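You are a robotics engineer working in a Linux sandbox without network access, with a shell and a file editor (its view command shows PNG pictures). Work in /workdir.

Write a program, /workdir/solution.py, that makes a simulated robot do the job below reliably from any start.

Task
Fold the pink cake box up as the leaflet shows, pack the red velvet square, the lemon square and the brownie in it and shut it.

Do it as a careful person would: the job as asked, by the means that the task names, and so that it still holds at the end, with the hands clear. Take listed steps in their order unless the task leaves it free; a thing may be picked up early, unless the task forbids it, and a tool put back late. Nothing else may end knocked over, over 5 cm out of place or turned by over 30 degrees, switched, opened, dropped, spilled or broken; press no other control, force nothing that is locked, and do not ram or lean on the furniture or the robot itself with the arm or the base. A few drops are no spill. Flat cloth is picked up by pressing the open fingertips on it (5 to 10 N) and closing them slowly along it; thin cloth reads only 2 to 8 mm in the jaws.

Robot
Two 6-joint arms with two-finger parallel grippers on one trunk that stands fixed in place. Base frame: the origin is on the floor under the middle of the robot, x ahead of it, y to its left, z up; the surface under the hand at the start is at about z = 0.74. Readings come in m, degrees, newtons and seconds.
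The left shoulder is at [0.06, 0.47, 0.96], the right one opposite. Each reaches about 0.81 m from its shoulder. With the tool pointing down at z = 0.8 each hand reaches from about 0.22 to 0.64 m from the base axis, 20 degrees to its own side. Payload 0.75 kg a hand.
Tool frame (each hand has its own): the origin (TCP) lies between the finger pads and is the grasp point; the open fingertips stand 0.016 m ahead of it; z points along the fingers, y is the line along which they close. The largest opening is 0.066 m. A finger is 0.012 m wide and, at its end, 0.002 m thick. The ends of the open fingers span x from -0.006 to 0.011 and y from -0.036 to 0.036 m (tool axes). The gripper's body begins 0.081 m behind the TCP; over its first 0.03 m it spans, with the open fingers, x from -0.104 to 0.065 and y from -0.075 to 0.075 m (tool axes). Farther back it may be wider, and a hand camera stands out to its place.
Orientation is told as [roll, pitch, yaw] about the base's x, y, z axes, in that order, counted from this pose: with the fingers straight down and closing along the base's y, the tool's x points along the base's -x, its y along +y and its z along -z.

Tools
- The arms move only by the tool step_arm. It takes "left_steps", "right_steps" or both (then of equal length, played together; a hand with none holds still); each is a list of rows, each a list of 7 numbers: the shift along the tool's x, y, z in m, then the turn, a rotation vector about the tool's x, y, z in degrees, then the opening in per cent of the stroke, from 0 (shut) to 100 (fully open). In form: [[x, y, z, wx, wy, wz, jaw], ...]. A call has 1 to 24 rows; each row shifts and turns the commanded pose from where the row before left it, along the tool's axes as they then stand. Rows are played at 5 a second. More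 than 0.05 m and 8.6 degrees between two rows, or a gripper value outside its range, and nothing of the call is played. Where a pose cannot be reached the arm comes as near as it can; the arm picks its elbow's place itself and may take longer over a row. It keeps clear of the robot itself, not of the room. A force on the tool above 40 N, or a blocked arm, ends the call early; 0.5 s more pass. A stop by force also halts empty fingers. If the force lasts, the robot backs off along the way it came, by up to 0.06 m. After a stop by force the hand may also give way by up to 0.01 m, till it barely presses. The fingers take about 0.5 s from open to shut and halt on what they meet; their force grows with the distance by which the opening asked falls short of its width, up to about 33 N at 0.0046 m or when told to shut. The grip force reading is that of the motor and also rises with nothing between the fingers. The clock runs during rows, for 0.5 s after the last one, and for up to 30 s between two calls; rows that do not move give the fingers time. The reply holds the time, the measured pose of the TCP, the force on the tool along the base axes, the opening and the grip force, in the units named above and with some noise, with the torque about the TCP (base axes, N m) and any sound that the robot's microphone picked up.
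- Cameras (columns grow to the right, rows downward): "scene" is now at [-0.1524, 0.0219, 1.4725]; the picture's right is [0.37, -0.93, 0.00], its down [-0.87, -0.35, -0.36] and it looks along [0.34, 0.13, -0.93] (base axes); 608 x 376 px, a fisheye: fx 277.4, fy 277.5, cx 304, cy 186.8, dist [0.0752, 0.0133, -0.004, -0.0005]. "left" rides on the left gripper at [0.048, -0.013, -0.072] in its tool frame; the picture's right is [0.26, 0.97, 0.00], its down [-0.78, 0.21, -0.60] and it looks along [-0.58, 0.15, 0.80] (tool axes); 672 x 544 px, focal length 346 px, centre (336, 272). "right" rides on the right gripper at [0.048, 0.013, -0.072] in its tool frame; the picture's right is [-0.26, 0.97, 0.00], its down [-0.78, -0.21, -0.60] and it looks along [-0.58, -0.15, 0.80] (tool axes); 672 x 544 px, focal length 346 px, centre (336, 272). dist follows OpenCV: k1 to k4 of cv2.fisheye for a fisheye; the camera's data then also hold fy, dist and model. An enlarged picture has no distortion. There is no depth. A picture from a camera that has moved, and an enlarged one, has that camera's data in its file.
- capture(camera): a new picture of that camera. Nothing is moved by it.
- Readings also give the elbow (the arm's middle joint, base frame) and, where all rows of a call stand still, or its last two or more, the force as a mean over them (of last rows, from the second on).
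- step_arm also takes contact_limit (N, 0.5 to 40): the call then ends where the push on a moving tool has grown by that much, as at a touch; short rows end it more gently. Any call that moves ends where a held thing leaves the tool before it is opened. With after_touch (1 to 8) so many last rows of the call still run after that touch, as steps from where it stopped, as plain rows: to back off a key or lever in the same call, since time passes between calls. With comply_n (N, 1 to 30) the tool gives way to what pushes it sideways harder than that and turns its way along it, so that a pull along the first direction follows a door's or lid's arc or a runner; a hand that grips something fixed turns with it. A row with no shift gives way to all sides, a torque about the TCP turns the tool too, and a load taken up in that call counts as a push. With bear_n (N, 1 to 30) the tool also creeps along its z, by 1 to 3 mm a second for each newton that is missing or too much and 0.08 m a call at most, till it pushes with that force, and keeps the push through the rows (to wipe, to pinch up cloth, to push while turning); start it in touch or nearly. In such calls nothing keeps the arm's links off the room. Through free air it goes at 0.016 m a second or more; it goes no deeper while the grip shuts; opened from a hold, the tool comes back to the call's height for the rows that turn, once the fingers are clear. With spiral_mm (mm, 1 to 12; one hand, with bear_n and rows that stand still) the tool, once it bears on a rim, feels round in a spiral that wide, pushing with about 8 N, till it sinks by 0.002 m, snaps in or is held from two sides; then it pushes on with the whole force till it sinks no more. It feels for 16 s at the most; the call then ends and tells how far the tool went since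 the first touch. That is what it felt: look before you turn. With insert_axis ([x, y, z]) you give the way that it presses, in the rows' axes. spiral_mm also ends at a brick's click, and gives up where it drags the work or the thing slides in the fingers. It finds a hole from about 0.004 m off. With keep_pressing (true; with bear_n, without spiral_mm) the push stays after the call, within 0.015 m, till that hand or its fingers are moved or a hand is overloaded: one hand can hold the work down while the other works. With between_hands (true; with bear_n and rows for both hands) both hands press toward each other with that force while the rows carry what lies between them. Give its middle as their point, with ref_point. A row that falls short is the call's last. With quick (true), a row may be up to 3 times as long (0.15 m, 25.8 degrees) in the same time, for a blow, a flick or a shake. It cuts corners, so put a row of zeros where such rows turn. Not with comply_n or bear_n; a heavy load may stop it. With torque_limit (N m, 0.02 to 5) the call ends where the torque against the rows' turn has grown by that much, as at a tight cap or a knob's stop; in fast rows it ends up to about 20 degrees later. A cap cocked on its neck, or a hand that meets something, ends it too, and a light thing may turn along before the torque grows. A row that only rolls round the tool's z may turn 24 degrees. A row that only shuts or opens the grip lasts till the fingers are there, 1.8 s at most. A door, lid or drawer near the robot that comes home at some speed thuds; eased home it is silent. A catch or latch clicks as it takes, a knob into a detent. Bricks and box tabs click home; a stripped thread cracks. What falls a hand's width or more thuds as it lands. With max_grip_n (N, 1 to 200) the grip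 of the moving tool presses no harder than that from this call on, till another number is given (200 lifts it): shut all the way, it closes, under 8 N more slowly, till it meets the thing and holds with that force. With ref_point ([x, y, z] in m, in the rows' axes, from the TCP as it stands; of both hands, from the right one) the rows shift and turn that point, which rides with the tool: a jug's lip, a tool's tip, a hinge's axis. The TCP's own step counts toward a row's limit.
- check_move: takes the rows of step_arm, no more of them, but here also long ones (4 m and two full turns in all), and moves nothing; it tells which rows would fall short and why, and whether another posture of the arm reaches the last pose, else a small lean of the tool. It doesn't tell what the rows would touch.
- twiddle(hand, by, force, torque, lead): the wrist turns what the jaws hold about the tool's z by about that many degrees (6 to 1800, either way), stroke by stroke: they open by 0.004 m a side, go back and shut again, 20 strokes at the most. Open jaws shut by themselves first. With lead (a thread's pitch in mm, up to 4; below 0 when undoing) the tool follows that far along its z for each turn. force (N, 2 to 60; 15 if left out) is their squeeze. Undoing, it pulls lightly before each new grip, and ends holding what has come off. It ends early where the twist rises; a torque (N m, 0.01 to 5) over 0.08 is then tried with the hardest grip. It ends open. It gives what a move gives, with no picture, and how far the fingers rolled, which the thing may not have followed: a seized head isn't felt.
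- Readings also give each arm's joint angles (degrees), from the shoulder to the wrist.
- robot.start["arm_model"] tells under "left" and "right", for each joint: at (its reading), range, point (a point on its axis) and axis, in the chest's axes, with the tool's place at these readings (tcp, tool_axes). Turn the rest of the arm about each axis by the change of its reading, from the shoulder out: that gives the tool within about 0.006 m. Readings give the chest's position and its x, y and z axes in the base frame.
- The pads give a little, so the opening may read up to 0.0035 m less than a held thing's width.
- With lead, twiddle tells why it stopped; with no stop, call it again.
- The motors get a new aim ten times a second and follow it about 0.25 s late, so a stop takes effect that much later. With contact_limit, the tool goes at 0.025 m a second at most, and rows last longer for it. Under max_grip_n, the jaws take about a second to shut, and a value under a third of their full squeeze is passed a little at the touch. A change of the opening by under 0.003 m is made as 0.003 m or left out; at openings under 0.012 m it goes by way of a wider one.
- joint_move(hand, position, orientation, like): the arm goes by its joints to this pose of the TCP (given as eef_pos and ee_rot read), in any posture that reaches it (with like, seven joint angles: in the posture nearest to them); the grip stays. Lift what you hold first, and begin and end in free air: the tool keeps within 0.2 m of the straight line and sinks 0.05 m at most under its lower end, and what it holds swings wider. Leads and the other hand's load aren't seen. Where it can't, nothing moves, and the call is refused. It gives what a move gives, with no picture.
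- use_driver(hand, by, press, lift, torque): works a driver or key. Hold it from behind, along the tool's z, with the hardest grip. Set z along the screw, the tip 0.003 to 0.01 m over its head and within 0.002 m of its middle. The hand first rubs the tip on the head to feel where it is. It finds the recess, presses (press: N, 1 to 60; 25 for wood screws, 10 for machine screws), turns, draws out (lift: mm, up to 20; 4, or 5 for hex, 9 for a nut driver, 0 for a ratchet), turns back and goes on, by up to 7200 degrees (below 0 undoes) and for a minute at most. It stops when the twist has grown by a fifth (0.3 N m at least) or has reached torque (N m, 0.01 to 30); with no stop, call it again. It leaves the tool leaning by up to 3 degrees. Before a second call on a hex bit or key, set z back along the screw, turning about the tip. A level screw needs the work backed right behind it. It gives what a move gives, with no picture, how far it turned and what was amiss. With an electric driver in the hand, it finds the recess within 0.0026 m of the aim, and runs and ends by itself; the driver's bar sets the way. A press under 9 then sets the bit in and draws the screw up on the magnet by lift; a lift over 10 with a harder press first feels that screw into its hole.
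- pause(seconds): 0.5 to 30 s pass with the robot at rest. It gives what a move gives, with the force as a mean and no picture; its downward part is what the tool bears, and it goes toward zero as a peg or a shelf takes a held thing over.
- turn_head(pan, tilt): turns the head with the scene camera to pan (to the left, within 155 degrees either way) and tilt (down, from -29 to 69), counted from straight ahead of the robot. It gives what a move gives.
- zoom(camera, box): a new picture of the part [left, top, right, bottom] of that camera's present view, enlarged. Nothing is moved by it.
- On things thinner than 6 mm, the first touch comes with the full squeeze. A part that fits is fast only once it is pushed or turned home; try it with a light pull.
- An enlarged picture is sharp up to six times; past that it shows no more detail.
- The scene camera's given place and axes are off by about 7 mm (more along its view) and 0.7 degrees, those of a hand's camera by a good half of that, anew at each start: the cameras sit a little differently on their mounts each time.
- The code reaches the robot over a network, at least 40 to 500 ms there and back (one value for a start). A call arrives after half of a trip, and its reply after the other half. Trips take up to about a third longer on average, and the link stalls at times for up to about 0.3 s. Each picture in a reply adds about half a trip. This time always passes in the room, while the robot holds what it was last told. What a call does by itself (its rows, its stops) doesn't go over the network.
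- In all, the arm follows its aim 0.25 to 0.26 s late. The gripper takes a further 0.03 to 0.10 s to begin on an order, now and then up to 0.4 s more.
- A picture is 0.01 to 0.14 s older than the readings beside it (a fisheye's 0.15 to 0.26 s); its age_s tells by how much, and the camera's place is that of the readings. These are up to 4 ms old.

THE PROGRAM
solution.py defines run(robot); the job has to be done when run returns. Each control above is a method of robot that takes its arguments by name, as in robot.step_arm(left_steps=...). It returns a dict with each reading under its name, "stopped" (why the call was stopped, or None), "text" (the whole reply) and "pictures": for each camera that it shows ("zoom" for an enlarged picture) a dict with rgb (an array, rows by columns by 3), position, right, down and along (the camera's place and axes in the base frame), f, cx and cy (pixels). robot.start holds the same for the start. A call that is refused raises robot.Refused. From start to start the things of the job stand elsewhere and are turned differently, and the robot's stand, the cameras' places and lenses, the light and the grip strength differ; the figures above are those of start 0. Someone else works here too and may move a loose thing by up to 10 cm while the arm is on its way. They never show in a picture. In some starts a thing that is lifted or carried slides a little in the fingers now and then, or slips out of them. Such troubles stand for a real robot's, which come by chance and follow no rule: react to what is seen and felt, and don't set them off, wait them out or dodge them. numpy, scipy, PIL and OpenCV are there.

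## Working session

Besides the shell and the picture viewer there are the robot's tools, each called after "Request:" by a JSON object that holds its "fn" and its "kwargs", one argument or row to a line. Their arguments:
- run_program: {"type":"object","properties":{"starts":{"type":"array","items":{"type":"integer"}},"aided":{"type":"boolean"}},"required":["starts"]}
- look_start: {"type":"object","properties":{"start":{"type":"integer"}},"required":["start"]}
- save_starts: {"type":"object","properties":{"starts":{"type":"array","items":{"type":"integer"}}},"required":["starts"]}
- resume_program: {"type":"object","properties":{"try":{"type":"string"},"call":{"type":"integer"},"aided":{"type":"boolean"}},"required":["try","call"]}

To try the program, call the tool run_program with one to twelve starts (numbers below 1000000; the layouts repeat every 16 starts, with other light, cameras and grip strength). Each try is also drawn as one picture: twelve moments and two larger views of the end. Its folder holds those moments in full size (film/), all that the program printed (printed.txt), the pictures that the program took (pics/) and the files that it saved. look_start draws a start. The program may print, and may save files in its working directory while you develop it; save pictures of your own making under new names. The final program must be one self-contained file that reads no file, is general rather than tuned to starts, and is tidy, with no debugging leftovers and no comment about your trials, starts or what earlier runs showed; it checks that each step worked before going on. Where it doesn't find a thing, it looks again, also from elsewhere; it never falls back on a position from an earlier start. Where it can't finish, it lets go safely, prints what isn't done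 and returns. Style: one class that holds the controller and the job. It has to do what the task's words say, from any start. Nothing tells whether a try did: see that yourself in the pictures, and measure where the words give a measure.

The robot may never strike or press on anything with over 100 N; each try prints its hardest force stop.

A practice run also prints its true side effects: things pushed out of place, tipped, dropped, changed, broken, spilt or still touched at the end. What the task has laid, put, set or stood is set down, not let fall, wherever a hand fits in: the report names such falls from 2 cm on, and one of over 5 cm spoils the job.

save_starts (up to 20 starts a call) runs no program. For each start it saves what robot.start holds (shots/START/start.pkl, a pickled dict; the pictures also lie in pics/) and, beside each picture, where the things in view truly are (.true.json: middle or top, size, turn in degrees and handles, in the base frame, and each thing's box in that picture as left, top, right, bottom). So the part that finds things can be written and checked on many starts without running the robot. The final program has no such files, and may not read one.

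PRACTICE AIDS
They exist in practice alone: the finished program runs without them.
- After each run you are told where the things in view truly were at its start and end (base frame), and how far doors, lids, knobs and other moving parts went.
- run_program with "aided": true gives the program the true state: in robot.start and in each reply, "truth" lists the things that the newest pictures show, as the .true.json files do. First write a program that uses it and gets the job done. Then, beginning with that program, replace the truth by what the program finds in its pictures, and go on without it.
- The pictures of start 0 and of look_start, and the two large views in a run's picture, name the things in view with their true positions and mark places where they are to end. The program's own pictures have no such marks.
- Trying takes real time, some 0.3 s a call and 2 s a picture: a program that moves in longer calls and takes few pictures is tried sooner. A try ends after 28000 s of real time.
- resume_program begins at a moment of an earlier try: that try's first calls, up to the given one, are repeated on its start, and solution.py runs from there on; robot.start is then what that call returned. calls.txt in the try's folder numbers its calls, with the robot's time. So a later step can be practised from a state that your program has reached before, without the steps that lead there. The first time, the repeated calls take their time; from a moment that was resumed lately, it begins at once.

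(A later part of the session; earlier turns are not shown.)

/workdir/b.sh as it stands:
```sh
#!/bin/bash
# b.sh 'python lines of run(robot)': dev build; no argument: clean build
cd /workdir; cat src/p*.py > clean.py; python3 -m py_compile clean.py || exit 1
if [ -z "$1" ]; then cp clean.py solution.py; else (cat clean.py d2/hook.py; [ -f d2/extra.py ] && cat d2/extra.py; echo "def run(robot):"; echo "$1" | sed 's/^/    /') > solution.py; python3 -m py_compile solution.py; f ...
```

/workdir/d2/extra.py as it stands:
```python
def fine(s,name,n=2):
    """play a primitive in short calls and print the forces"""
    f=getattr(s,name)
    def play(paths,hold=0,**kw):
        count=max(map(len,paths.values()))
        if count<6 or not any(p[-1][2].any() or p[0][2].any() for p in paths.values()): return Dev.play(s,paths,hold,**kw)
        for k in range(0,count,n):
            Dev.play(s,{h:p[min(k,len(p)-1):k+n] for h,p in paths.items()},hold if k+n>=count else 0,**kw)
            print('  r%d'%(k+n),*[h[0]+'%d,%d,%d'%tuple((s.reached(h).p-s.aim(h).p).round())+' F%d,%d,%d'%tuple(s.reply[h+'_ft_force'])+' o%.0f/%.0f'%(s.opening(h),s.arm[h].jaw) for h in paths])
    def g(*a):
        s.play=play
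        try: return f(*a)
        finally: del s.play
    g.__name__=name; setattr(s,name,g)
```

Request:
{"fn": "run_program", "kwargs": {
  "starts": [17,20,22,24,25,26,29,31],
  "aided": true
}}

```text
start 17: the program ran to its end; ended at 1600 s after 743 calls; force stops 0; side effects: none; picture: runs/118_start17/film.png
truly, at the start (base frame, m): pink cake box middle [0.399, 0.019, 0.741], turned -85.0 degrees; red velvet square middle [0.498, 0.305, 0.755], turned 150.0 degrees; pink cake box inside top [0.403, 0.02, 0.743], turned -85.0 degrees; lemon square middle [0.528, 0.227, 0.754], turned -46.0 degrees; brownie middle [0.497, -0.285, 0.752], turned 37.0 degrees; pink cake box right wall top middle [0.413, -0.15, 0.741], turned to -0.0 degrees (shut 90.0, open 0.0); pink cake box right outer wall middle [0.411, -0.118, 0.741], turned to -0.0 degrees (shut 90.0, open 0.0); pink cake box right inner wall middle [0.416, -0.181, 0.741], turned to 0.0 degrees (shut 90.0, open 0.0); pink cake box right front ear middle [0.338, -0.11, 0.741], turned to -0.0 degrees (shut 90.0, open 0.0); pink cake box right back ear middle [0.48, -0.098, 0.741], turned to 0.0 degrees (shut 90.0, open 0.0); push pop lid middle [0.52, 0.473, 0.754], turned -90.0 degrees; push pop lid middle [0.43, 0.473, 0.754], turned -90.0 degrees; pink cake box right lid wing middle [0.552, -0.086, 0.741], turned to 0.0 degrees (shut 90.0, open 0.0); pink cake box front wall middle [0.327, 0.013, 0.741], turned to -0.0 degrees (shut 90.0, open 0.0); pink cake box left inner wall middle [0.382, 0.22, 0.741], turned to -0.0 degrees (shut 90.0, open 0.0); pink cake box back wall middle [0.472, 0.026, 0.741], turned to -0.0 degrees (shut 90.0, open 0.0)
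truly, at the end (base frame, m): pink cake box middle [0.488, -0.003, 0.741], turned -100.0 degrees; red velvet square middle [0.491, -0.005, 0.758], turned 81.0 degrees; brownie middle [0.471, -0.058, 0.755], turned 82.0 degrees; butter cube middle [0.315, -0.433, 0.757], turned -85.0 degrees; butter plate middle [0.315, -0.46, 0.744], turned -90.0 degrees; butter cube middle [0.315, -0.487, 0.757], turned -94.0 degrees; creaming paddle middle [0.445, -0.46, 0.786], turned 0.0 degrees; push pop lid middle [0.43, 0.473, 0.754], turned -90.0 degrees; swirl-topped sponge middle [0.437, 0.572, 0.766], turned -90.0 degrees; pink cake box right wall top middle [0.469, -0.107, 0.8], turned to 82.2 degrees (shut 90.0, open 0.0); creaming tub lid middle [0.595, -0.465, 0.757], turned -90.0 degrees; pink cake box right lid wing middle [0.468, -0.097, 0.807], turned to 92.7 degrees (shut 90.0, open 0.0); pink cake box right front ear middle [0.445, -0.102, 0.769], turned to 89.3 degrees (shut 90.0, open 0.0); sponge board middle [0.475, 0.61, 0.744], turned -90.0 degrees; round creaming tub middle [0.46, -0.63, 0.782], turned -90.0 degrees; pink cake box right outer wall middle [0.468, -0.11, 0.771], turned to 89.6 degrees (shut 90.0, open 0.0)
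truly, parts that move: pink cake box right wall top turns from 90 (shut) to 0 (open) degrees: -0 at the start, -1.6 to 102.9 on the way, 82.2 at the end; pink cake box right outer wall turns from 90 (shut) to 0 (open) degrees: -0 at the start, -0.1 to 90.6 on the way, 89.6 at the end; pink cake box right inner wall turns from 90 (shut) to 0 (open) degrees: 0 at the start, 0 to 118.4 on the way, 97 at the end; pink cake box right front ear turns from 90 (shut) to 0 (open) degrees: -0 at the start, -0.7 to 131.8 on the way, 89.3 at the end; pink cake box right back ear turns from 90 (shut) to 0 (open) degrees: 0 at the start, -23.2 to 133 on the way, 89.3 at the end; pink cake box right lid wing turns from 90 (shut) to 0 (open) degrees: 0 at the start, -16 to 172 on the way, 92.7 at the end; pink cake box front wall turns from 90 (shut) to 0 (open) degrees: -0 at the start, -0 to 122.3 on the way, 90.6 at the end; pink cake box left inner wall turns from 90 (shut) to 0 (open) degrees: -0 at the start, -0 to 118.8 on the way, 95.8 at the end
b pacaL pacaB pacaR slbl prfr sqfr slbl prwi slbl prwi slbl roba slbl foeaL foeaR prsiR prsiR slbl lisiR rosiR* prsiL prsiL lisiL rosiL* shbo stfr fofl shbo fowi pacaL pacaB spca pacaR gacaL gacaB sqwiL sqwiR stba shli [side view: lid 52 flap 48 (49.56709245201034)] shli [side view: lid 54 flap 45 (51.180643821994465)] shli [side view: lid 55 flap 45 (51.98632490989473)] shli [side view: lid 55 flap 45 (52.0201586093396)] shli [side view: lid 55 flap 44 (52.81947385033132)] shli [side view: lid 55 flap 45 (52.58745519310881)] shli [side view: lid 55 flap 46 (52.76263664416922)] shli [side view: lid 55 flap 44 (52.8747128779427)] shli [side view: lid 56 flap 44 (52.93288388173778)] NOT DONE: the lid is not shut 
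 end #743 sim 1600s real 1546s cpu 64s

start 20: the program ran to its end; ended at 1418 s after 651 calls; force stops 0; side effects: none; picture: runs/118_start20/film.png
truly, at the start (base frame, m): pink cake box middle [0.344, -0.013, 0.741], turned -74.0 degrees; red velvet square middle [0.379, 0.278, 0.755], turned -54.0 degrees; pink cake box inside top [0.348, -0.012, 0.743], turned -74.0 degrees; lemon square middle [0.47, 0.243, 0.754], turned -130.0 degrees; brownie middle [0.396, -0.29, 0.752], turned 150.0 degrees; pink cake box right front ear middle [0.31, -0.152, 0.741], turned to -0.0 degrees (shut 90.0, open 0.0); pink cake box left back ear middle [0.377, 0.126, 0.741], turned to 0.0 degrees (shut 90.0, open 0.0); pink cake box right outer wall middle [0.383, -0.145, 0.741], turned to -0.0 degrees (shut 90.0, open 0.0); pink cake box left lid wing middle [0.449, 0.141, 0.741], turned to 0.0 degrees (shut 90.0, open 0.0); pink cake box left inner wall middle [0.287, 0.18, 0.741], turned to -0.0 degrees (shut 90.0, open 0.0); pink cake box left wall top middle [0.296, 0.15, 0.741], turned to -0.0 degrees (shut 90.0, open 0.0); pink cake box right wall top middle [0.392, -0.176, 0.741], turned to -0.0 degrees (shut 90.0, open 0.0); pink cake box left outer wall middle [0.305, 0.119, 0.741], turned to -0.0 degrees (shut 90.0, open 0.0); pink cake box front wall middle [0.274, -0.033, 0.741], turned to -0.0 degrees (shut 90.0, open 0.0); pink cake box right inner wall middle [0.401, -0.206, 0.741], turned to -0.0 degrees (shut 90.0, open 0.0); pink cake box right back ear middle [0.447, -0.111, 0.741], turned to 0.0 degrees (shut 90.0, open 0.0)
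truly, at the end (base frame, m): pink cake box middle [0.361, -0.001, 0.741], turned -90.0 degrees; butter cube middle [0.315, -0.433, 0.757], turned -85.0 degrees; butter plate middle [0.315, -0.46, 0.744], turned -90.0 degrees; butter cube middle [0.315, -0.487, 0.757], turned -94.0 degrees; creaming paddle middle [0.445, -0.46, 0.786], turned 0.0 degrees; push pop lid middle [0.43, 0.473, 0.754], turned -90.0 degrees; swirl-topped sponge middle [0.437, 0.572, 0.766], turned -90.0 degrees; pink cake box left wall top middle [0.36, 0.104, 0.8], turned to 84.0 degrees (shut 90.0, open 0.0); pink cake box right wall top middle [0.361, -0.106, 0.8], turned to 83.4 degrees (shut 90.0, open 0.0); pink cake box left outer wall middle [0.36, 0.108, 0.771], turned to 89.5 degrees (shut 90.0, open 0.0); pink cake box left front ear middle [0.335, 0.104, 0.769], turned to 89.3 degrees (shut 90.0, open 0.0); pink cake box left inner wall middle [0.36, 0.1, 0.772], turned to 95.3 degrees (shut 90.0, open 0.0); pink cake box right outer wall middle [0.361, -0.11, 0.771], turned to 89.6 degrees (shut 90.0, open 0.0); pink cake box left lid wing middle [0.362, 0.095, 0.777], turned to 93.0 degrees (shut 90.0, open 0.0); pink cake box right front ear middle [0.336, -0.106, 0.769], turned to 89.3 degrees (shut 90.0, open 0.0); pink cake box right inner wall middle [0.361, -0.102, 0.772], turned to 95.8 degrees (shut 90.0, open 0.0)
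truly, parts that move: pink cake box right front ear turns from 90 (shut) to 0 (open) degrees: -0 at the start, -0 to 130.5 on the way, 89.3 at the end; pink cake box left back ear turns from 90 (shut) to 0 (open) degrees: 0 at the start, -21.2 to 133.9 on the way, 89.3 at the end; pink cake box right outer wall turns from 90 (shut) to 0 (open) degrees: -0 at the start, -0.1 to 90.6 on the way, 89.6 at the end; pink cake box left lid wing turns from 90 (shut) to 0 (open) degrees: 0 at the start, 0 to 172 on the way, 93 at the end; pink cake box left inner wall turns from 90 (shut) to 0 (open) degrees: -0 at the start, -0.1 to 114.4 on the way, 95.3 at the end; pink cake box left wall top turns from 90 (shut) to 0 (open) degrees: -0 at the start, -1.5 to 107.7 on the way, 84 at the end; pink cake box right wall top turns from 90 (shut) to 0 (open) degrees: -0 at the start, -1.4 to 108.5 on the way, 83.4 at the end; pink cake box left outer wall turns from 90 (shut) to 0 (open) degrees: -0 at the start, -0.1 to 90.6 on the way, 89.5 at the end
b pacaL pacaB pacaR slbl prfr sqfr slbl prwi slbl prwi prwi slbl roba slbl foeaL foeaR prsiR slbl lisiR rosiR* prsiL lisiL rosiL* shbo stfr fofl shbo fowi pacaL pacaB spca spca spca spca spca pacaR gacaL sqwiL sqwiR stba shli [side view: lid 89 flap 88 (91.5)] prli [side view: lid 89 flap 89 (91.5)] end #651 sim 1417s real 1321s cpu 52s

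start 22: the program ran to its end; ended at 1226 s after 559 calls; force stops 0; side effects: none; picture: runs/118_start22/film.png
truly, at the start (base frame, m): pink cake box middle [0.334, -0.056, 0.741], turned -74.0 degrees; red velvet square middle [0.399, 0.254, 0.755], turned -17.0 degrees; pink cake box inside top [0.338, -0.055, 0.743], turned -74.0 degrees; lemon square middle [0.297, 0.242, 0.754], turned 77.0 degrees; brownie middle [0.281, -0.306, 0.752], turned -174.0 degrees; pink cake box left inner wall middle [0.277, 0.137, 0.741], turned to -0.0 degrees (shut 90.0, open 0.0); pink cake box left wall top middle [0.286, 0.107, 0.741], turned to -0.0 degrees (shut 90.0, open 0.0); pink cake box left back ear middle [0.368, 0.083, 0.741], turned to 0.0 degrees (shut 90.0, open 0.0); pink cake box left outer wall middle [0.295, 0.076, 0.741], turned to -0.0 degrees (shut 90.0, open 0.0); pink cake box left lid wing middle [0.439, 0.098, 0.741], turned to 0.0 degrees (shut 90.0, open 0.0); pink cake box left front ear middle [0.231, 0.043, 0.741], turned to -0.0 degrees (shut 90.0, open 0.0); pink cake box front wall middle [0.264, -0.077, 0.741], turned to -0.0 degrees (shut 90.0, open 0.0); pink cake box back wall middle [0.404, -0.035, 0.741], turned to -0.0 degrees (shut 90.0, open 0.0); pink cake box right outer wall middle [0.373, -0.188, 0.741], turned to -0.0 degrees (shut 90.0, open 0.0); pink cake box right front ear middle [0.301, -0.195, 0.741], turned to -0.0 degrees (shut 90.0, open 0.0); pink cake box right back ear middle [0.438, -0.155, 0.741], turned to 0.0 degrees (shut 90.0, open 0.0)
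truly, at the end (base frame, m): pink cake box middle [0.356, -0.011, 0.741], turned -91.0 degrees; push pop lid middle [0.38, 0.423, 0.754], turned -90.0 degrees; butter cube middle [0.265, -0.483, 0.757], turned -85.0 degrees; creaming paddle middle [0.395, -0.51, 0.786], turned 0.0 degrees; push pop lid middle [0.47, 0.423, 0.754], turned -90.0 degrees; swirl-topped sponge middle [0.387, 0.522, 0.766], turned -90.0 degrees; butter plate middle [0.265, -0.51, 0.744], turned -90.0 degrees; butter cube middle [0.265, -0.537, 0.757], turned -94.0 degrees; flat-topped sponge middle [0.463, 0.522, 0.761], turned -90.0 degrees; sponge board middle [0.425, 0.56, 0.744], turned -90.0 degrees; flat-topped sponge middle [0.387, 0.598, 0.761], turned -90.0 degrees; pink cake box right wall top middle [0.354, -0.116, 0.8], turned to 84.6 degrees (shut 90.0, open 0.0); pink cake box right outer wall middle [0.354, -0.119, 0.771], turned to 89.5 degrees (shut 90.0, open 0.0); pink cake box left wall top middle [0.357, 0.095, 0.8], turned to 82.9 degrees (shut 90.0, open 0.0); pink cake box right front ear middle [0.328, -0.115, 0.769], turned to 89.3 degrees (shut 90.0, open 0.0); swirl-topped sponge middle [0.463, 0.598, 0.766], turned -90.0 degrees
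truly, parts that move: pink cake box left inner wall turns from 90 (shut) to 0 (open) degrees: -0 at the start, -0 to 111.5 on the way, 96.4 at the end; pink cake box left wall top turns from 90 (shut) to 0 (open) degrees: -0 at the start, -1.6 to 106.1 on the way, 82.9 at the end; pink cake box left back ear turns from 90 (shut) to 0 (open) degrees: 0 at the start, -21.1 to 135.8 on the way, 89.3 at the end; pink cake box left outer wall turns from 90 (shut) to 0 (open) degrees: -0 at the start, -0.1 to 90.6 on the way, 89.6 at the end; pink cake box left lid wing turns from 90 (shut) to 0 (open) degrees: 0 at the start, 0 to 172 on the way, 93.5 at the end; pink cake box left front ear turns from 90 (shut) to 0 (open) degrees: -0 at the start, -0.6 to 138.8 on the way, 89.3 at the end; pink cake box front wall turns from 90 (shut) to 0 (open) degrees: -0 at the start, -0 to 122.2 on the way, 90.6 at the end; pink cake box back wall turns from 90 (shut) to 0 (open) degrees: -0 at the start, -0 to 94.6 on the way, 66.8 at the end
b pacaL [park_cake: the brownie was not between the fingers] pacaB pacaR slbl prfr sqfr slbl prwi prwi slbl roba slbl foeaL foeaR prsiR lisiR rosiR* prsiL lisiL rosiL* shbo stfr fofl shbo fowi pacaL pacaB spca pacaR gacaL gacaB sqwiL sqwiR stba shli [side view: lid 89 flap 89 (91.5)] prli [side view: lid 89 flap 88 (91.5)] end #559 sim 1226s real 1191s cpu 49s

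start 24: the program ran to its end; ended at 1319 s after 584 calls; force stops 0; side effects: none; picture: runs/118_start24/film.png
truly, at the start (base frame, m): pink cake box middle [0.413, -0.035, 0.741], turned -80.0 degrees; red velvet square middle [0.308, 0.24, 0.755], turned 134.0 degrees; pink cake box inside top [0.417, -0.034, 0.743], turned -80.0 degrees; lemon square middle [0.501, 0.222, 0.754], turned 172.0 degrees; brownie middle [0.337, -0.419, 0.752], turned 106.0 degrees; pink cake box right front ear middle [0.365, -0.169, 0.741], turned to -0.0 degrees (shut 90.0, open 0.0); pink cake box right outer wall middle [0.438, -0.17, 0.741], turned to -0.0 degrees (shut 90.0, open 0.0); pink cake box right wall top middle [0.444, -0.202, 0.741], turned to -0.0 degrees (shut 90.0, open 0.0); pink cake box right inner wall middle [0.45, -0.233, 0.741], turned to 0.0 degrees (shut 90.0, open 0.0); pink cake box right back ear middle [0.506, -0.143, 0.741], turned to 0.0 degrees (shut 90.0, open 0.0); pink cake box front wall middle [0.341, -0.048, 0.741], turned to -0.0 degrees (shut 90.0, open 0.0); pink cake box left inner wall middle [0.376, 0.163, 0.741], turned to -0.0 degrees (shut 90.0, open 0.0); pink cake box left wall top middle [0.382, 0.132, 0.741], turned to -0.0 degrees (shut 90.0, open 0.0); pink cake box left front ear middle [0.32, 0.074, 0.741], turned to -0.0 degrees (shut 90.0, open 0.0); pink cake box left outer wall middle [0.388, 0.1, 0.741], turned to -0.0 degrees (shut 90.0, open 0.0); pink cake box back wall middle [0.485, -0.021, 0.741], turned to -0.0 degrees (shut 90.0, open 0.0)
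truly, at the end (base frame, m): pink cake box middle [0.374, 0.003, 0.741], turned -91.0 degrees; push pop lid middle [0.43, 0.373, 0.754], turned -90.0 degrees; swirl-topped sponge middle [0.437, 0.472, 0.766], turned -90.0 degrees; butter cube middle [0.315, -0.533, 0.757], turned -85.0 degrees; push pop lid middle [0.52, 0.373, 0.754], turned -90.0 degrees; butter plate middle [0.315, -0.56, 0.744], turned -90.0 degrees; flat-topped sponge middle [0.437, 0.548, 0.761], turned -90.0 degrees; sponge board middle [0.475, 0.51, 0.744], turned -90.0 degrees; creaming paddle middle [0.445, -0.56, 0.786], turned 0.0 degrees; butter cube middle [0.315, -0.587, 0.757], turned -94.0 degrees; pink cake box left wall top middle [0.376, 0.108, 0.8], turned to 82.9 degrees (shut 90.0, open 0.0); pink cake box left outer wall middle [0.376, 0.112, 0.771], turned to 89.6 degrees (shut 90.0, open 0.0); pink cake box right wall top middle [0.373, -0.102, 0.8], turned to 82.8 degrees (shut 90.0, open 0.0); pink cake box left front ear middle [0.351, 0.109, 0.769], turned to 89.3 degrees (shut 90.0, open 0.0); pink cake box left inner wall middle [0.376, 0.104, 0.772], turned to 96.3 degrees (shut 90.0, open 0.0); pink cake box left lid wing middle [0.378, 0.098, 0.777], turned to 94.2 degrees (shut 90.0, open 0.0)
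truly, parts that move: pink cake box right front ear turns from 90 (shut) to 0 (open) degrees: -0 at the start, -0 to 131 on the way, 89.3 at the end; pink cake box right outer wall turns from 90 (shut) to 0 (open) degrees: -0 at the start, -0.1 to 90.6 on the way, 89.6 at the end; pink cake box right wall top turns from 90 (shut) to 0 (open) degrees: -0 at the start, -1.5 to 105.9 on the way, 82.8 at the end; pink cake box right inner wall turns from 90 (shut) to 0 (open) degrees: 0 at the start, 0 to 113.3 on the way, 96.5 at the end; pink cake box right back ear turns from 90 (shut) to 0 (open) degrees: 0 at the start, -21.8 to 134.2 on the way, 89.3 at the end; pink cake box front wall turns from 90 (shut) to 0 (open) degrees: -0 at the start, -0 to 122.6 on the way, 89.1 at the end; pink cake box left inner wall turns from 90 (shut) to 0 (open) degrees: -0 at the start, -0 to 113.3 on the way, 96.3 at the end; pink cake box left wall top turns from 90 (shut) to 0 (open) degrees: -0 at the start, -1.6 to 106.1 on the way, 82.9 at the end
b pacaL pacaR slbl prfr slbl sqfr slbl prwi slbl prwi slbl roba slbl foeaL foeaR prsiR lisiR rosiR* prsiL lisiL rosiL* stfr shbo fofl fowi shbo pacaL pacaB spca pacaR gacaL sqwiL sqwiR stba shli [side view: lid 90 flap 88 (91.5)] prli [side view: lid 90 flap 89 (91.5)] end #584 sim 1319s real 1239s cpu 48s

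start 25: the program ran to its end; ended at 1393 s after 593 calls; force stops 0; side effects: none; picture: runs/118_start25/film.png
truly, at the start (base frame, m): pink cake box middle [0.342, 0.0, 0.741], turned -70.0 degrees; red velvet square middle [0.431, 0.288, 0.755], turned -36.0 degrees; pink cake box inside top [0.346, 0.001, 0.743], turned -70.0 degrees; lemon square middle [0.355, 0.249, 0.754], turned 86.0 degrees; brownie middle [0.306, -0.29, 0.752], turned -101.0 degrees; pink cake box right front ear middle [0.318, -0.141, 0.741], turned to -0.0 degrees (shut 90.0, open 0.0); pink cake box left lid wing middle [0.437, 0.16, 0.741], turned to 0.0 degrees (shut 90.0, open 0.0); pink cake box right outer wall middle [0.39, -0.13, 0.741], turned to -0.0 degrees (shut 90.0, open 0.0); pink cake box right wall top middle [0.401, -0.16, 0.741], turned to -0.0 degrees (shut 90.0, open 0.0); pink cake box left back ear middle [0.366, 0.14, 0.741], turned to 0.0 degrees (shut 90.0, open 0.0); pink cake box right inner wall middle [0.412, -0.189, 0.741], turned to -0.0 degrees (shut 90.0, open 0.0); pink cake box front wall middle [0.274, -0.026, 0.741], turned to -0.0 degrees (shut 90.0, open 0.0); pink cake box right back ear middle [0.452, -0.092, 0.741], turned to 0.0 degrees (shut 90.0, open 0.0); pink cake box left inner wall middle [0.273, 0.188, 0.741], turned to -0.0 degrees (shut 90.0, open 0.0); pink cake box left wall top middle [0.284, 0.159, 0.741], turned to -0.0 degrees (shut 90.0, open 0.0); pink cake box left outer wall middle [0.295, 0.129, 0.741], turned to -0.0 degrees (shut 90.0, open 0.0)
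truly, at the end (base frame, m): pink cake box middle [0.364, 0.004, 0.741], turned -89.0 degrees; butter cube middle [0.315, -0.433, 0.757], turned -85.0 degrees; butter plate middle [0.315, -0.46, 0.744], turned -90.0 degrees; butter cube middle [0.315, -0.487, 0.757], turned -94.0 degrees; creaming paddle middle [0.445, -0.46, 0.786], turned 0.0 degrees; push pop lid middle [0.43, 0.473, 0.754], turned -90.0 degrees; swirl-topped sponge middle [0.437, 0.572, 0.766], turned -90.0 degrees; pink cake box left wall top middle [0.363, 0.11, 0.8], turned to 83.5 degrees (shut 90.0, open 0.0); pink cake box left outer wall middle [0.363, 0.113, 0.771], turned to 89.5 degrees (shut 90.0, open 0.0); pink cake box right wall top middle [0.365, -0.101, 0.8], turned to 81.5 degrees (shut 90.0, open 0.0); pink cake box left front ear middle [0.337, 0.109, 0.769], turned to 89.3 degrees (shut 90.0, open 0.0); pink cake box left inner wall middle [0.363, 0.106, 0.772], turned to 95.7 degrees (shut 90.0, open 0.0); pink cake box left lid wing middle [0.365, 0.1, 0.777], turned to 94.0 degrees (shut 90.0, open 0.0); pink cake box right outer wall middle [0.365, -0.104, 0.771], turned to 89.6 degrees (shut 90.0, open 0.0); pink cake box right front ear middle [0.34, -0.101, 0.769], turned to 89.3 degrees (shut 90.0, open 0.0); pink cake box right inner wall middle [0.365, -0.097, 0.772], turned to 97.7 degrees (shut 90.0, open 0.0)
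truly, parts that move: pink cake box right front ear turns from 90 (shut) to 0 (open) degrees: -0 at the start, -0.5 to 129.3 on the way, 89.3 at the end; pink cake box left lid wing turns from 90 (shut) to 0 (open) degrees: 0 at the start, 0 to 172 on the way, 94 at the end; pink cake box right outer wall turns from 90 (shut) to 0 (open) degrees: -0 at the start, -0.1 to 90.6 on the way, 89.6 at the end; pink cake box right wall top turns from 90 (shut) to 0 (open) degrees: -0 at the start, -1.4 to 104.3 on the way, 81.5 at the end; pink cake box left back ear turns from 90 (shut) to 0 (open) degrees: 0 at the start, -24.9 to 131.1 on the way, 89.3 at the end; pink cake box right inner wall turns from 90 (shut) to 0 (open) degrees: -0 at the start, -0 to 116.7 on the way, 97.7 at the end; pink cake box front wall turns from 90 (shut) to 0 (open) degrees: -0 at the start, -0 to 123.6 on the way, 90.6 at the end; pink cake box right back ear turns from 90 (shut) to 0 (open) degrees: 0 at the start, -24.9 to 134.8 on the way, 89.3 at the end
b pacaL pacaB pacaR slbl prfr sqfr slbl prwi slbl prwi slbl roba slbl foeaL foeaR prsiR lisiR rosiR* prsiL lisiL rosiL* stfr fofl shbo fowi pacaL pacaB spca pacaR gacaL gacaB sqwiL sqwiR stba shli [side view: lid 89 flap 88 (91.5)] prli [side view: lid 90 flap 89 (91.5)] end #593 sim 1393s real 1301s cpu 44s

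start 26: the program ran to its end; ended at 1189 s after 556 calls; force stops 0; side effects: none; picture: runs/118_start26/film.png
truly, at the start (base frame, m): pink cake box middle [0.303, 0.033, 0.741], turned -88.0 degrees; red velvet square middle [0.379, 0.292, 0.755], turned -137.0 degrees; pink cake box inside top [0.307, 0.033, 0.743], turned -88.0 degrees; lemon square middle [0.563, 0.298, 0.754], turned 59.0 degrees; brownie middle [0.319, -0.297, 0.752], turned 73.0 degrees; pink cake box right outer wall middle [0.308, -0.104, 0.741], turned to -0.0 degrees (shut 90.0, open 0.0); pink cake box right front ear middle [0.236, -0.093, 0.741], turned to -0.0 degrees (shut 90.0, open 0.0); pink cake box right wall top middle [0.309, -0.137, 0.741], turned to -0.0 degrees (shut 90.0, open 0.0); pink cake box front wall middle [0.231, 0.031, 0.741], turned to -0.0 degrees (shut 90.0, open 0.0); pink cake box right back ear middle [0.379, -0.088, 0.741], turned to 0.0 degrees (shut 90.0, open 0.0); pink cake box right inner wall middle [0.31, -0.168, 0.741], turned to 0.0 degrees (shut 90.0, open 0.0); pink cake box back wall middle [0.376, 0.036, 0.741], turned to -0.0 degrees (shut 90.0, open 0.0); pink cake box left back ear middle [0.371, 0.159, 0.741], turned to 0.0 degrees (shut 90.0, open 0.0); pink cake box left wall top middle [0.298, 0.203, 0.741], turned to -0.0 degrees (shut 90.0, open 0.0); pink cake box left inner wall middle [0.297, 0.234, 0.741], turned to 0.0 degrees (shut 90.0, open 0.0); pink cake box left outer wall middle [0.299, 0.171, 0.741], turned to -0.0 degrees (shut 90.0, open 0.0)
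truly, at the end (base frame, m): pink cake box middle [0.363, -0.003, 0.741], turned -88.0 degrees; butter cube middle [0.315, -0.433, 0.757], turned -85.0 degrees; butter plate middle [0.315, -0.46, 0.744], turned -90.0 degrees; butter cube middle [0.315, -0.487, 0.757], turned -94.0 degrees; creaming paddle middle [0.445, -0.46, 0.786], turned 0.0 degrees; push pop lid middle [0.43, 0.473, 0.754], turned -90.0 degrees; swirl-topped sponge middle [0.437, 0.572, 0.766], turned -90.0 degrees; pink cake box left wall top middle [0.359, 0.103, 0.8], turned to 82.7 degrees (shut 90.0, open 0.0); pink cake box right wall top middle [0.367, -0.108, 0.8], turned to 82.5 degrees (shut 90.0, open 0.0); pink cake box left outer wall middle [0.358, 0.106, 0.771], turned to 89.6 degrees (shut 90.0, open 0.0); pink cake box right outer wall middle [0.367, -0.111, 0.771], turned to 89.6 degrees (shut 90.0, open 0.0); pink cake box left front ear middle [0.333, 0.101, 0.769], turned to 89.3 degrees (shut 90.0, open 0.0); pink cake box right front ear middle [0.342, -0.109, 0.769], turned to 89.3 degrees (shut 90.0, open 0.0); pink cake box left inner wall middle [0.359, 0.099, 0.772], turned to 96.6 degrees (shut 90.0, open 0.0); pink cake box left lid wing middle [0.361, 0.093, 0.777], turned to 93.2 degrees (shut 90.0, open 0.0); pink cake box right inner wall middle [0.367, -0.104, 0.772], turned to 96.8 degrees (shut 90.0, open 0.0)
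truly, parts that move: pink cake box right outer wall turns from 90 (shut) to 0 (open) degrees: -0 at the start, -0.1 to 90.6 on the way, 89.6 at the end; pink cake box right front ear turns from 90 (shut) to 0 (open) degrees: -0 at the start, -0.2 to 127.5 on the way, 89.3 at the end; pink cake box right wall top turns from 90 (shut) to 0 (open) degrees: -0 at the start, -1.4 to 107.1 on the way, 82.5 at the end; pink cake box front wall turns from 90 (shut) to 0 (open) degrees: -0 at the start, -0 to 122.3 on the way, 90.6 at the end; pink cake box right back ear turns from 90 (shut) to 0 (open) degrees: 0 at the start, -22.5 to 136.6 on the way, 89.4 at the end; pink cake box right inner wall turns from 90 (shut) to 0 (open) degrees: 0 at the start, 0 to 112.7 on the way, 96.8 at the end; pink cake box back wall turns from 90 (shut) to 0 (open) degrees: -0 at the start, -0 to 95.6 on the way, 65.8 at the end; pink cake box left back ear turns from 90 (shut) to 0 (open) degrees: 0 at the start, -22.5 to 131.8 on the way, 89.3 at the end
b pacaB pacaR slbl prfr sqfr slbl prwi slbl prwi roba slbl foeaL foeaR prsiR lisiR rosiR* prsiL lisiL rosiL* stfr fofl shbo fowi pacaL pacaB spca pacaR gacaL gacaB sqwiL sqwiR stba shli [side view: lid 90 flap 90 (91.5)] prli [side view: lid 90 flap 89 (91.5)] end #556 sim 1188s real 1137s cpu 45s

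start 29: the program ran to its end; ended at 1346 s after 623 calls; force stops 0; side effects: none; picture: runs/118_start29/film.png
truly, at the start (base frame, m): pink cake box middle [0.347, 0.011, 0.741], turned -114.0 degrees; red velvet square middle [0.294, 0.311, 0.755], turned -76.0 degrees; pink cake box inside top [0.35, 0.009, 0.743], turned -114.0 degrees; lemon square middle [0.469, 0.316, 0.754], turned 116.0 degrees; brownie middle [0.552, -0.286, 0.752], turned 126.0 degrees; pink cake box right front ear middle [0.231, -0.073, 0.741], turned to -0.0 degrees (shut 90.0, open 0.0); pink cake box right outer wall middle [0.291, -0.115, 0.741], turned to -0.0 degrees (shut 90.0, open 0.0); pink cake box front wall middle [0.28, 0.041, 0.741], turned to -0.0 degrees (shut 90.0, open 0.0); pink cake box right wall top middle [0.278, -0.144, 0.741], turned to -0.0 degrees (shut 90.0, open 0.0); pink cake box right back ear middle [0.361, -0.131, 0.741], turned to 0.0 degrees (shut 90.0, open 0.0); pink cake box right inner wall middle [0.265, -0.173, 0.741], turned to 0.0 degrees (shut 90.0, open 0.0); pink cake box back wall middle [0.413, -0.019, 0.741], turned to -0.0 degrees (shut 90.0, open 0.0); pink cake box right lid wing middle [0.43, -0.155, 0.741], turned to 0.0 degrees (shut 90.0, open 0.0); pink cake box lid middle [0.479, -0.048, 0.741], turned to -0.0 degrees (shut 90.0, open 0.0); pink cake box left front ear middle [0.332, 0.153, 0.741], turned to -0.0 degrees (shut 90.0, open 0.0); pink cake box left outer wall middle [0.403, 0.137, 0.741], turned to -0.0 degrees (shut 90.0, open 0.0)
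truly, at the end (base frame, m): pink cake box middle [0.373, 0.0, 0.741], turned -88.0 degrees; butter cube middle [0.315, -0.433, 0.757], turned -85.0 degrees; butter plate middle [0.315, -0.46, 0.744], turned -90.0 degrees; butter cube middle [0.315, -0.487, 0.757], turned -94.0 degrees; creaming paddle middle [0.445, -0.46, 0.786], turned 0.0 degrees; push pop lid middle [0.43, 0.473, 0.754], turned -90.0 degrees; swirl-topped sponge middle [0.437, 0.572, 0.766], turned -90.0 degrees; pink cake box right wall top middle [0.377, -0.105, 0.8], turned to 81.3 degrees (shut 90.0, open 0.0); pink cake box left wall top middle [0.369, 0.106, 0.8], turned to 82.0 degrees (shut 90.0, open 0.0); pink cake box right outer wall middle [0.377, -0.108, 0.771], turned to 89.6 degrees (shut 90.0, open 0.0); pink cake box right front ear middle [0.352, -0.106, 0.769], turned to 89.3 degrees (shut 90.0, open 0.0); pink cake box left outer wall middle [0.369, 0.109, 0.771], turned to 89.6 degrees (shut 90.0, open 0.0); pink cake box left front ear middle [0.343, 0.104, 0.769], turned to 89.3 degrees (shut 90.0, open 0.0); pink cake box right inner wall middle [0.377, -0.101, 0.772], turned to 97.9 degrees (shut 90.0, open 0.0); pink cake box left inner wall middle [0.369, 0.102, 0.772], turned to 97.2 degrees (shut 90.0, open 0.0); pink cake box right lid wing middle [0.379, -0.095, 0.777], turned to 93.4 degrees (shut 90.0, open 0.0)
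truly, parts that move: pink cake box right front ear turns from 90 (shut) to 0 (open) degrees: -0 at the start, -0.8 to 130 on the way, 89.3 at the end; pink cake box right outer wall turns from 90 (shut) to 0 (open) degrees: -0 at the start, -0.1 to 90.6 on the way, 89.6 at the end; pink cake box front wall turns from 90 (shut) to 0 (open) degrees: -0 at the start, -0 to 122.5 on the way, 90.6 at the end; pink cake box right wall top turns from 90 (shut) to 0 (open) degrees: -0 at the start, -1.5 to 105.4 on the way, 81.3 at the end; pink cake box right back ear turns from 90 (shut) to 0 (open) degrees: 0 at the start, -25 to 138.7 on the way, 89.3 at the end; pink cake box right inner wall turns from 90 (shut) to 0 (open) degrees: 0 at the start, 0 to 112.6 on the way, 97.9 at the end; pink cake box back wall turns from 90 (shut) to 0 (open) degrees: -0 at the start, -0 to 93.7 on the way, 67.8 at the end; pink cake box right lid wing turns from 90 (shut) to 0 (open) degrees: 0 at the start, -15.9 to 172 on the way, 93.4 at the end
b [park_cake: the lemon square was not between the fingers] pacaL [park_cake: the brownie was not between the fingers] pacaB pacaR pacaL slbl prfr sqfr slbl prwi slbl prwi roba slbl foeaL foeaR prsiR lisiR rosiR* prsiL lisiL rosiL* stfr fofl fowi shbo pacaL pacaB spca spca pacaR gacaL gacaB sqwiL sqwiR stba stba shli [side view: lid 90 flap 88 (91.5)] prli [side view: lid 87 flap 90 (91.5)] end #623 sim 1346s real 1271s cpu 48s

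start 31: the program ran to its end; ended at 1298 s after 550 calls; force stops 0; side effects: none; picture: runs/118_start31/film.png
truly, at the start (base frame, m): pink cake box middle [0.35, 0.075, 0.741], turned -103.0 degrees; red velvet square middle [0.542, 0.236, 0.755], turned -141.0 degrees; pink cake box inside top [0.354, 0.075, 0.743], turned -103.0 degrees; lemon square middle [0.487, 0.317, 0.754], turned -159.0 degrees; brownie middle [0.299, -0.285, 0.752], turned 21.0 degrees; pink cake box right front ear middle [0.253, -0.03, 0.741], turned to -0.0 degrees (shut 90.0, open 0.0); pink cake box right outer wall middle [0.319, -0.059, 0.741], turned to -0.0 degrees (shut 90.0, open 0.0); pink cake box right wall top middle [0.312, -0.09, 0.741], turned to -0.0 degrees (shut 90.0, open 0.0); pink cake box right inner wall middle [0.305, -0.121, 0.741], turned to 0.0 degrees (shut 90.0, open 0.0); pink cake box right back ear middle [0.392, -0.061, 0.741], turned to 0.0 degrees (shut 90.0, open 0.0); pink cake box front wall middle [0.279, 0.091, 0.741], turned to -0.0 degrees (shut 90.0, open 0.0); pink cake box left inner wall middle [0.394, 0.272, 0.741], turned to -0.0 degrees (shut 90.0, open 0.0); pink cake box back wall middle [0.421, 0.059, 0.741], turned to -0.0 degrees (shut 90.0, open 0.0); pink cake box right lid wing middle [0.464, -0.071, 0.741], turned to 0.0 degrees (shut 90.0, open 0.0); pink cake box left wall top middle [0.387, 0.241, 0.741], turned to -0.0 degrees (shut 90.0, open 0.0); pink cake box left outer wall middle [0.38, 0.21, 0.741], turned to -0.0 degrees (shut 90.0, open 0.0)
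truly, at the end (base frame, m): pink cake box middle [0.351, -0.002, 0.741], turned -89.0 degrees; butter cube middle [0.315, -0.433, 0.757], turned -85.0 degrees; butter plate middle [0.315, -0.46, 0.744], turned -90.0 degrees; butter cube middle [0.315, -0.487, 0.757], turned -94.0 degrees; creaming paddle middle [0.445, -0.46, 0.786], turned 0.0 degrees; push pop lid middle [0.43, 0.473, 0.754], turned -90.0 degrees; swirl-topped sponge middle [0.437, 0.572, 0.766], turned -90.0 degrees; pink cake box left wall top middle [0.349, 0.104, 0.8], turned to 85.3 degrees (shut 90.0, open 0.0); pink cake box right wall top middle [0.354, -0.107, 0.8], turned to 83.0 degrees (shut 90.0, open 0.0); pink cake box left outer wall middle [0.349, 0.107, 0.771], turned to 89.5 degrees (shut 90.0, open 0.0); pink cake box left front ear middle [0.323, 0.103, 0.769], turned to 89.3 degrees (shut 90.0, open 0.0); pink cake box left inner wall middle [0.349, 0.1, 0.772], turned to 93.9 degrees (shut 90.0, open 0.0); pink cake box right outer wall middle [0.354, -0.11, 0.771], turned to 89.6 degrees (shut 90.0, open 0.0); pink cake box left lid wing middle [0.351, 0.095, 0.777], turned to 92.1 degrees (shut 90.0, open 0.0); pink cake box right front ear middle [0.328, -0.107, 0.769], turned to 89.3 degrees (shut 90.0, open 0.0); pink cake box right inner wall middle [0.354, -0.103, 0.772], turned to 96.3 degrees (shut 90.0, open 0.0)
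truly, parts that move: pink cake box right front ear turns from 90 (shut) to 0 (open) degrees: -0 at the start, -0.6 to 131.3 on the way, 89.3 at the end; pink cake box right outer wall turns from 90 (shut) to 0 (open) degrees: -0 at the start, -0.1 to 90.6 on the way, 89.6 at the end; pink cake box right wall top turns from 90 (shut) to 0 (open) degrees: -0 at the start, -1.6 to 105.6 on the way, 83 at the end; pink cake box right inner wall turns from 90 (shut) to 0 (open) degrees: 0 at the start, 0 to 116.7 on the way, 96.3 at the end; pink cake box right back ear turns from 90 (shut) to 0 (open) degrees: 0 at the start, -26.8 to 133.2 on the way, 89.3 at the end; pink cake box front wall turns from 90 (shut) to 0 (open) degrees: -0 at the start, -0 to 122.6 on the way, 90.6 at the end; pink cake box left inner wall turns from 90 (shut) to 0 (open) degrees: -0 at the start, -0 to 116 on the way, 93.9 at the end; pink cake box back wall turns from 90 (shut) to 0 (open) degrees: -0 at the start, -0 to 96.9 on the way, 67.5 at the end
b pacaL pacaB slbl prfr sqfr slbl prwi slbl prwi slbl roba slbl foeaL foeaR prsiR prsiR slbl lisiR rosiR* prsiL lisiL rosiL* stfr fofl shbo fowi pacaL pacaB spca pacaR gacaL sqwiL sqwiR stba shli [side view: lid 89 flap 90 (91.5)] prli [side view: lid 90 flap 90 (91.5)] end #550 sim 1298s real 1227s cpu 47s
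```

```bash
cd /workdir; tail -42 runs/118_start17/log.txt | cut -c1-200; echo; grep -A1 "cake" runs/118_start20/log.txt | tail -30 | cut -c1-200; for s in 20 22 24 25 26 29 31; do grep "square_wing\|stand_back\|shut_lid" runs/118_start$s/log.txt | cut -c1-150; echo; done
```

```text
#413 lift_side l | Lfe74? Lo28? Li16 | -3,-42,-0 
#431 roll_side l <click> | Lbe77? Lo90? Lt92? Li92? | -2,-41,0 
#444 shift_box | Lfe89 Lbe89? Lt84 Rbe89? | -4,-1,-0 ERR[0.7 0.3 0.7] 
#453 stand_front | F90? | -8,-1,0 
#465 fold_flap | fl64? | -19,-4,0 
#478 shift_box |  | -1,-1,-1 
#492 fold_wings | fl52? Lw53 Rw49 | -11,1,-1 
#516 pack_cake l |  | -11,1,-1 
     lem 8,46,0 (6,45,-5)
#543 pack_cake b |  | -11,1,-1 ERR[ 2.2  0.2 -0.2] 
     bro 0,-47,-1 (1,-46,-1)
#555 spread_cakes |  | -10,5,-2 
     red 133,334,8 (135,331,7) | lem 9,55,-5 (7,54,-10) | bro 1,-62,4 (1,-60,3)
#580 pack_cake r |  | -10,5,-2 ERR[ 2.2 -0.   0.5] 
     red 9,-2,0 (8,-3,0)
#591 gather_cake l |  | -10,5,-2 ERR[2.3 0.1 0.4] 
     red 9,-2,0 (8,-3,1) | lem 10,51,-5 (8,50,-10) | bro 1,-62,4 (1,-60,3)
#601 gather_cake b |  | -10,4,-1 ERR[ 2.2 -0.2  0.6] 
     red 9,-3,0 (8,-3,0) | lem 10,50,-5 (8,50,-10) | bro 1,-54,4 (-1,-53,12)
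#616 square_wing l | Lw95? | -8,3,-1 
#632 square_wing r | Rw93? | -7,12,-1 ERR[2.2 0.2 0.3] 
#643 stand_back | B96? | 9,-1,-1 ERR[2.5 0.3 0.3] 
#652 shut_lid | lid50? fl43? | 16,0,-1 
     side view: lid 52 flap 48 (49.56709245201034)
#663 shut_lid | lid80? fl95? | 26,1,0 
     side view: lid 54 flap 45 (51.180643821994465)
#674 shut_lid | lid53? fl95? Rw100? | 39,2,-1 ERR[2.3 0.  0.4] 
     side view: lid 55 flap 45 (51.98632490989473)
#685 shut_lid | fl95? Rw99(93) | 54,3,-3 ERR[2.3 0.4 0.3] 
     side view: lid 55 flap 45 (52.0201586093396)
#696 shut_lid | fl106? | 68,2,-3 
     side view: lid 55 flap 44 (52.81947385033132)
#707 shut_lid | fl107? Lw106? | 79,-1,-6 
     side view: lid 55 flap 45 (52.58745519310881)
#718 shut_lid | lid50? fl53? | 89,-5,-9 
     side view: lid 55 flap 46 (52.76263664416922)
#729 shut_lid | lid52? fl49? | 102,-7,-10 
     side view: lid 55 flap 44 (52.8747128779427)
#740 shut_lid | lid52? fl48? | 114,-5,-10 
     side view: lid 56 flap 44 (52.93288388173778)
NOT DONE: the lid is not shut 
end #743 sim 1600s real 1546s cpu 64s

#72 park_cake l |  | -26,-6,17 
     lem 267,187,-11 (264,184,-11)
#94 park_cake b |  | -26,-6,17 
     bro -47,-331,-22 (-47,-330,-23)
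#108 park_cake r |  | -26,-6,17 
     red 127,321,-11 (132,318,-11)
--
#480 pack_cake l |  | -8,-3,1 
     lem 8,46,0 (6,47,0)
#505 pack_cake b |  | -8,-3,1 
     bro 3,-50,0 (4,-47,-0)
#517 spread_cakes |  | -8,1,1 
     red 17,336,5 (17,335,5) | lem 10,55,-3 (8,54,-9) | bro 4,-57,0 (4,-50,0)
#527 spread_cakes |  | -7,2,1 ERR[ 2.1 -0.3 -0.6] 
     red 17,336,5 (17,334,5) | lem 10,56,-4 (7,56,-9) | bro 4,-57,0 (4,-51,0)
#536 spread_cakes |  | -7,2,1 
     red 16,334,5 (16,333,5) | lem 10,58,-5 (8,57,-10) | bro 3,-57,0 (3,-52,0)
#550 spread_cakes |  | -7,2,1 
     red 16,334,5 (17,333,5) | lem 10,58,-5 (8,57,-10) | bro 3,-57,0 (3,-52,0)
#564 spread_cakes |  | -7,2,1 
     red 17,335,5 (17,333,5) | lem 11,58,-5 (7,58,-5) | bro 4,-57,0 (3,-52,0)
#581 pack_cake r |  | -7,2,1 
     red 5,2,0 (2,1,1)
#588 gather_cake l |  | -7,3,1 
     red 5,2,0 (2,3,-1) | lem 10,53,-4 (8,52,1) | bro 3,-57,0 (3,-52,0)
#603 square_wing l | Lw96(93) | -8,0,2 
#619 square_wing r | Rw95? | -8,5,0 
#629 stand_back | B95? | 0,7,1 ERR[ 2.2 -0.4 -0.4] 
#638 shut_lid | lid66? fl95? | -8,5,1 

#512 square_wing l | Lw96? | -11,-10,2 
#527 square_wing r | Rw94? | -10,-6,0 
#537 stand_back | B94? | -4,-6,0 
#546 shut_lid | lid82? fl95? | -13,-7,-0 

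#536 square_wing l | Lw95? | 1,-5,1 ERR[ 2.1 -1.1 -0.2] 
#552 square_wing r | Rw96? | 2,3,-1 ERR[ 2.2 -1.1 -0.8] 
#562 stand_back | B95? | 11,8,-1 ERR[ 2.7 -0.7 -0.9] 
#571 shut_lid | lid83? fl95? | 2,8,-0 ERR[ 2.1 -0.8 -0.3] 

#545 square_wing l | Lw95 | -9,0,1 
#561 square_wing r | Rw96? | -8,8,-1 
#571 stand_back | B94? | 0,6,-1 
#580 shut_lid | lid84? fl95? Rw102? | -6,6,1 

#506 square_wing l | Lw95 | -9,2,1 
#522 square_wing r | Rw96? | -9,10,-0 
#534 stand_back | B95? | 7,-1,0 
#543 shut_lid | lid91? fl95? | -3,-1,3 

#563 square_wing l | Lw94 | -1,2,1 
#579 square_wing r | Rw94? | 0,9,-0 
#589 stand_back | B95? | 12,14,-0 ERR[2.5 0.9 0.2] 
#601 stand_back |  | 11,2,0 ERR[2.1 1.4 0.4] 
#610 shut_lid | lid84? fl95? Lw100? | 2,3,2 

#502 square_wing l | Lw94 | -9,0,1 ERR[2.6 1.5 0. ] 
#518 square_wing r | Rw94 | -8,4,-0 ERR[ 2.2  0.9 -0. ] 
#528 stand_back | B92? | -6,4,1 ERR[3.4 1.2 0.3] 
#537 shut_lid | lid83? fl95? | -15,4,2 ERR[2.5 1.3 0.2] 
```

View /workdir/runs/118_start17/film.png

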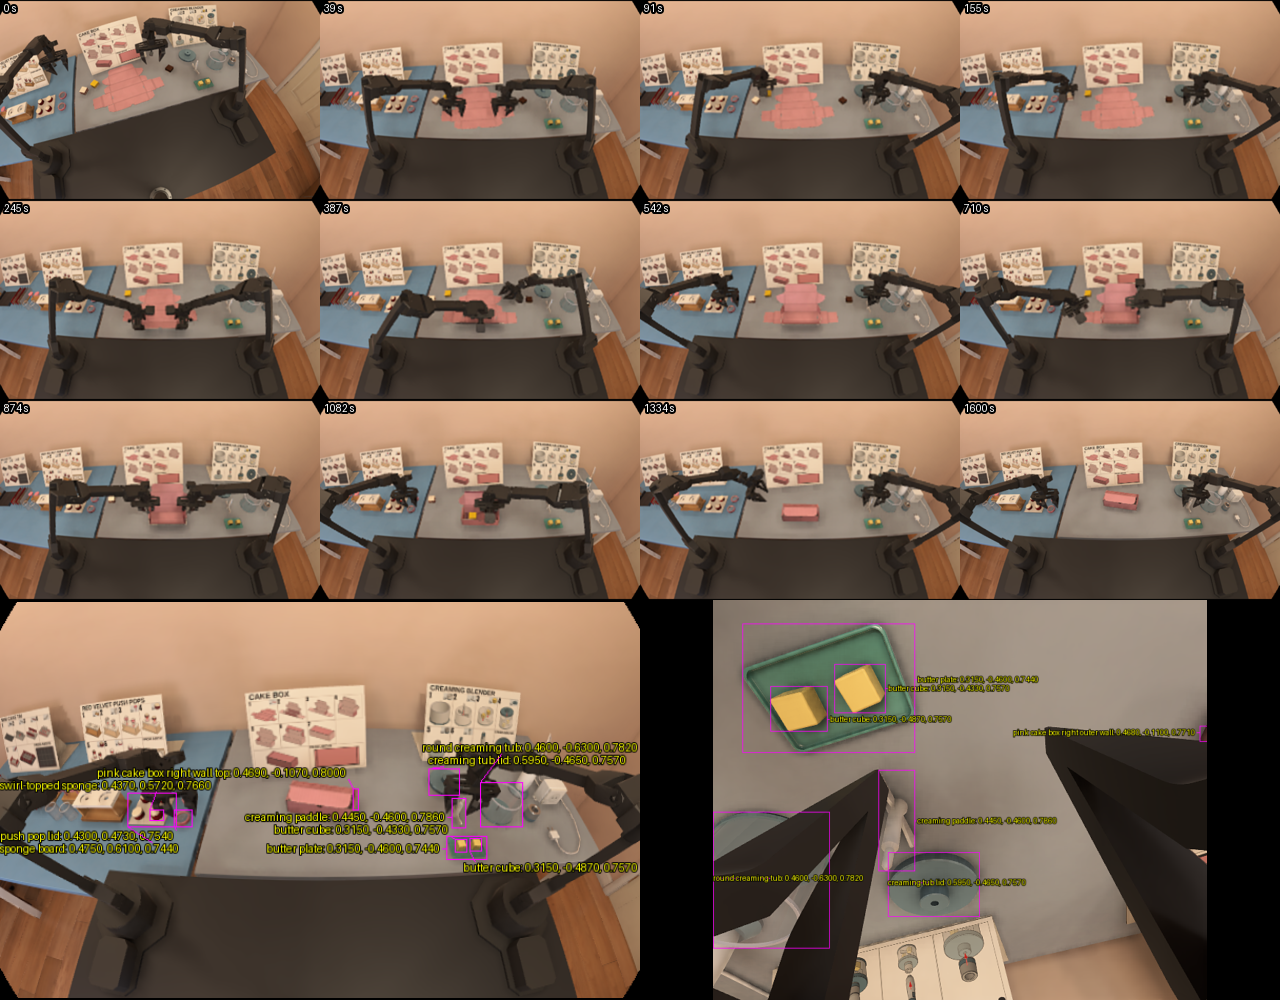

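```bash
cd /workdir
./b.sh "s=begin(robot,['118_start17/643','118_start17/652']); s.limit=1; s.watch('shut_lid',10,at=(10,0,80),half=56); print({k:round(s.angle[k]) for k in ('back','lid','flap','front')}); play(s,'shut')"
```

```text
(no output)
```

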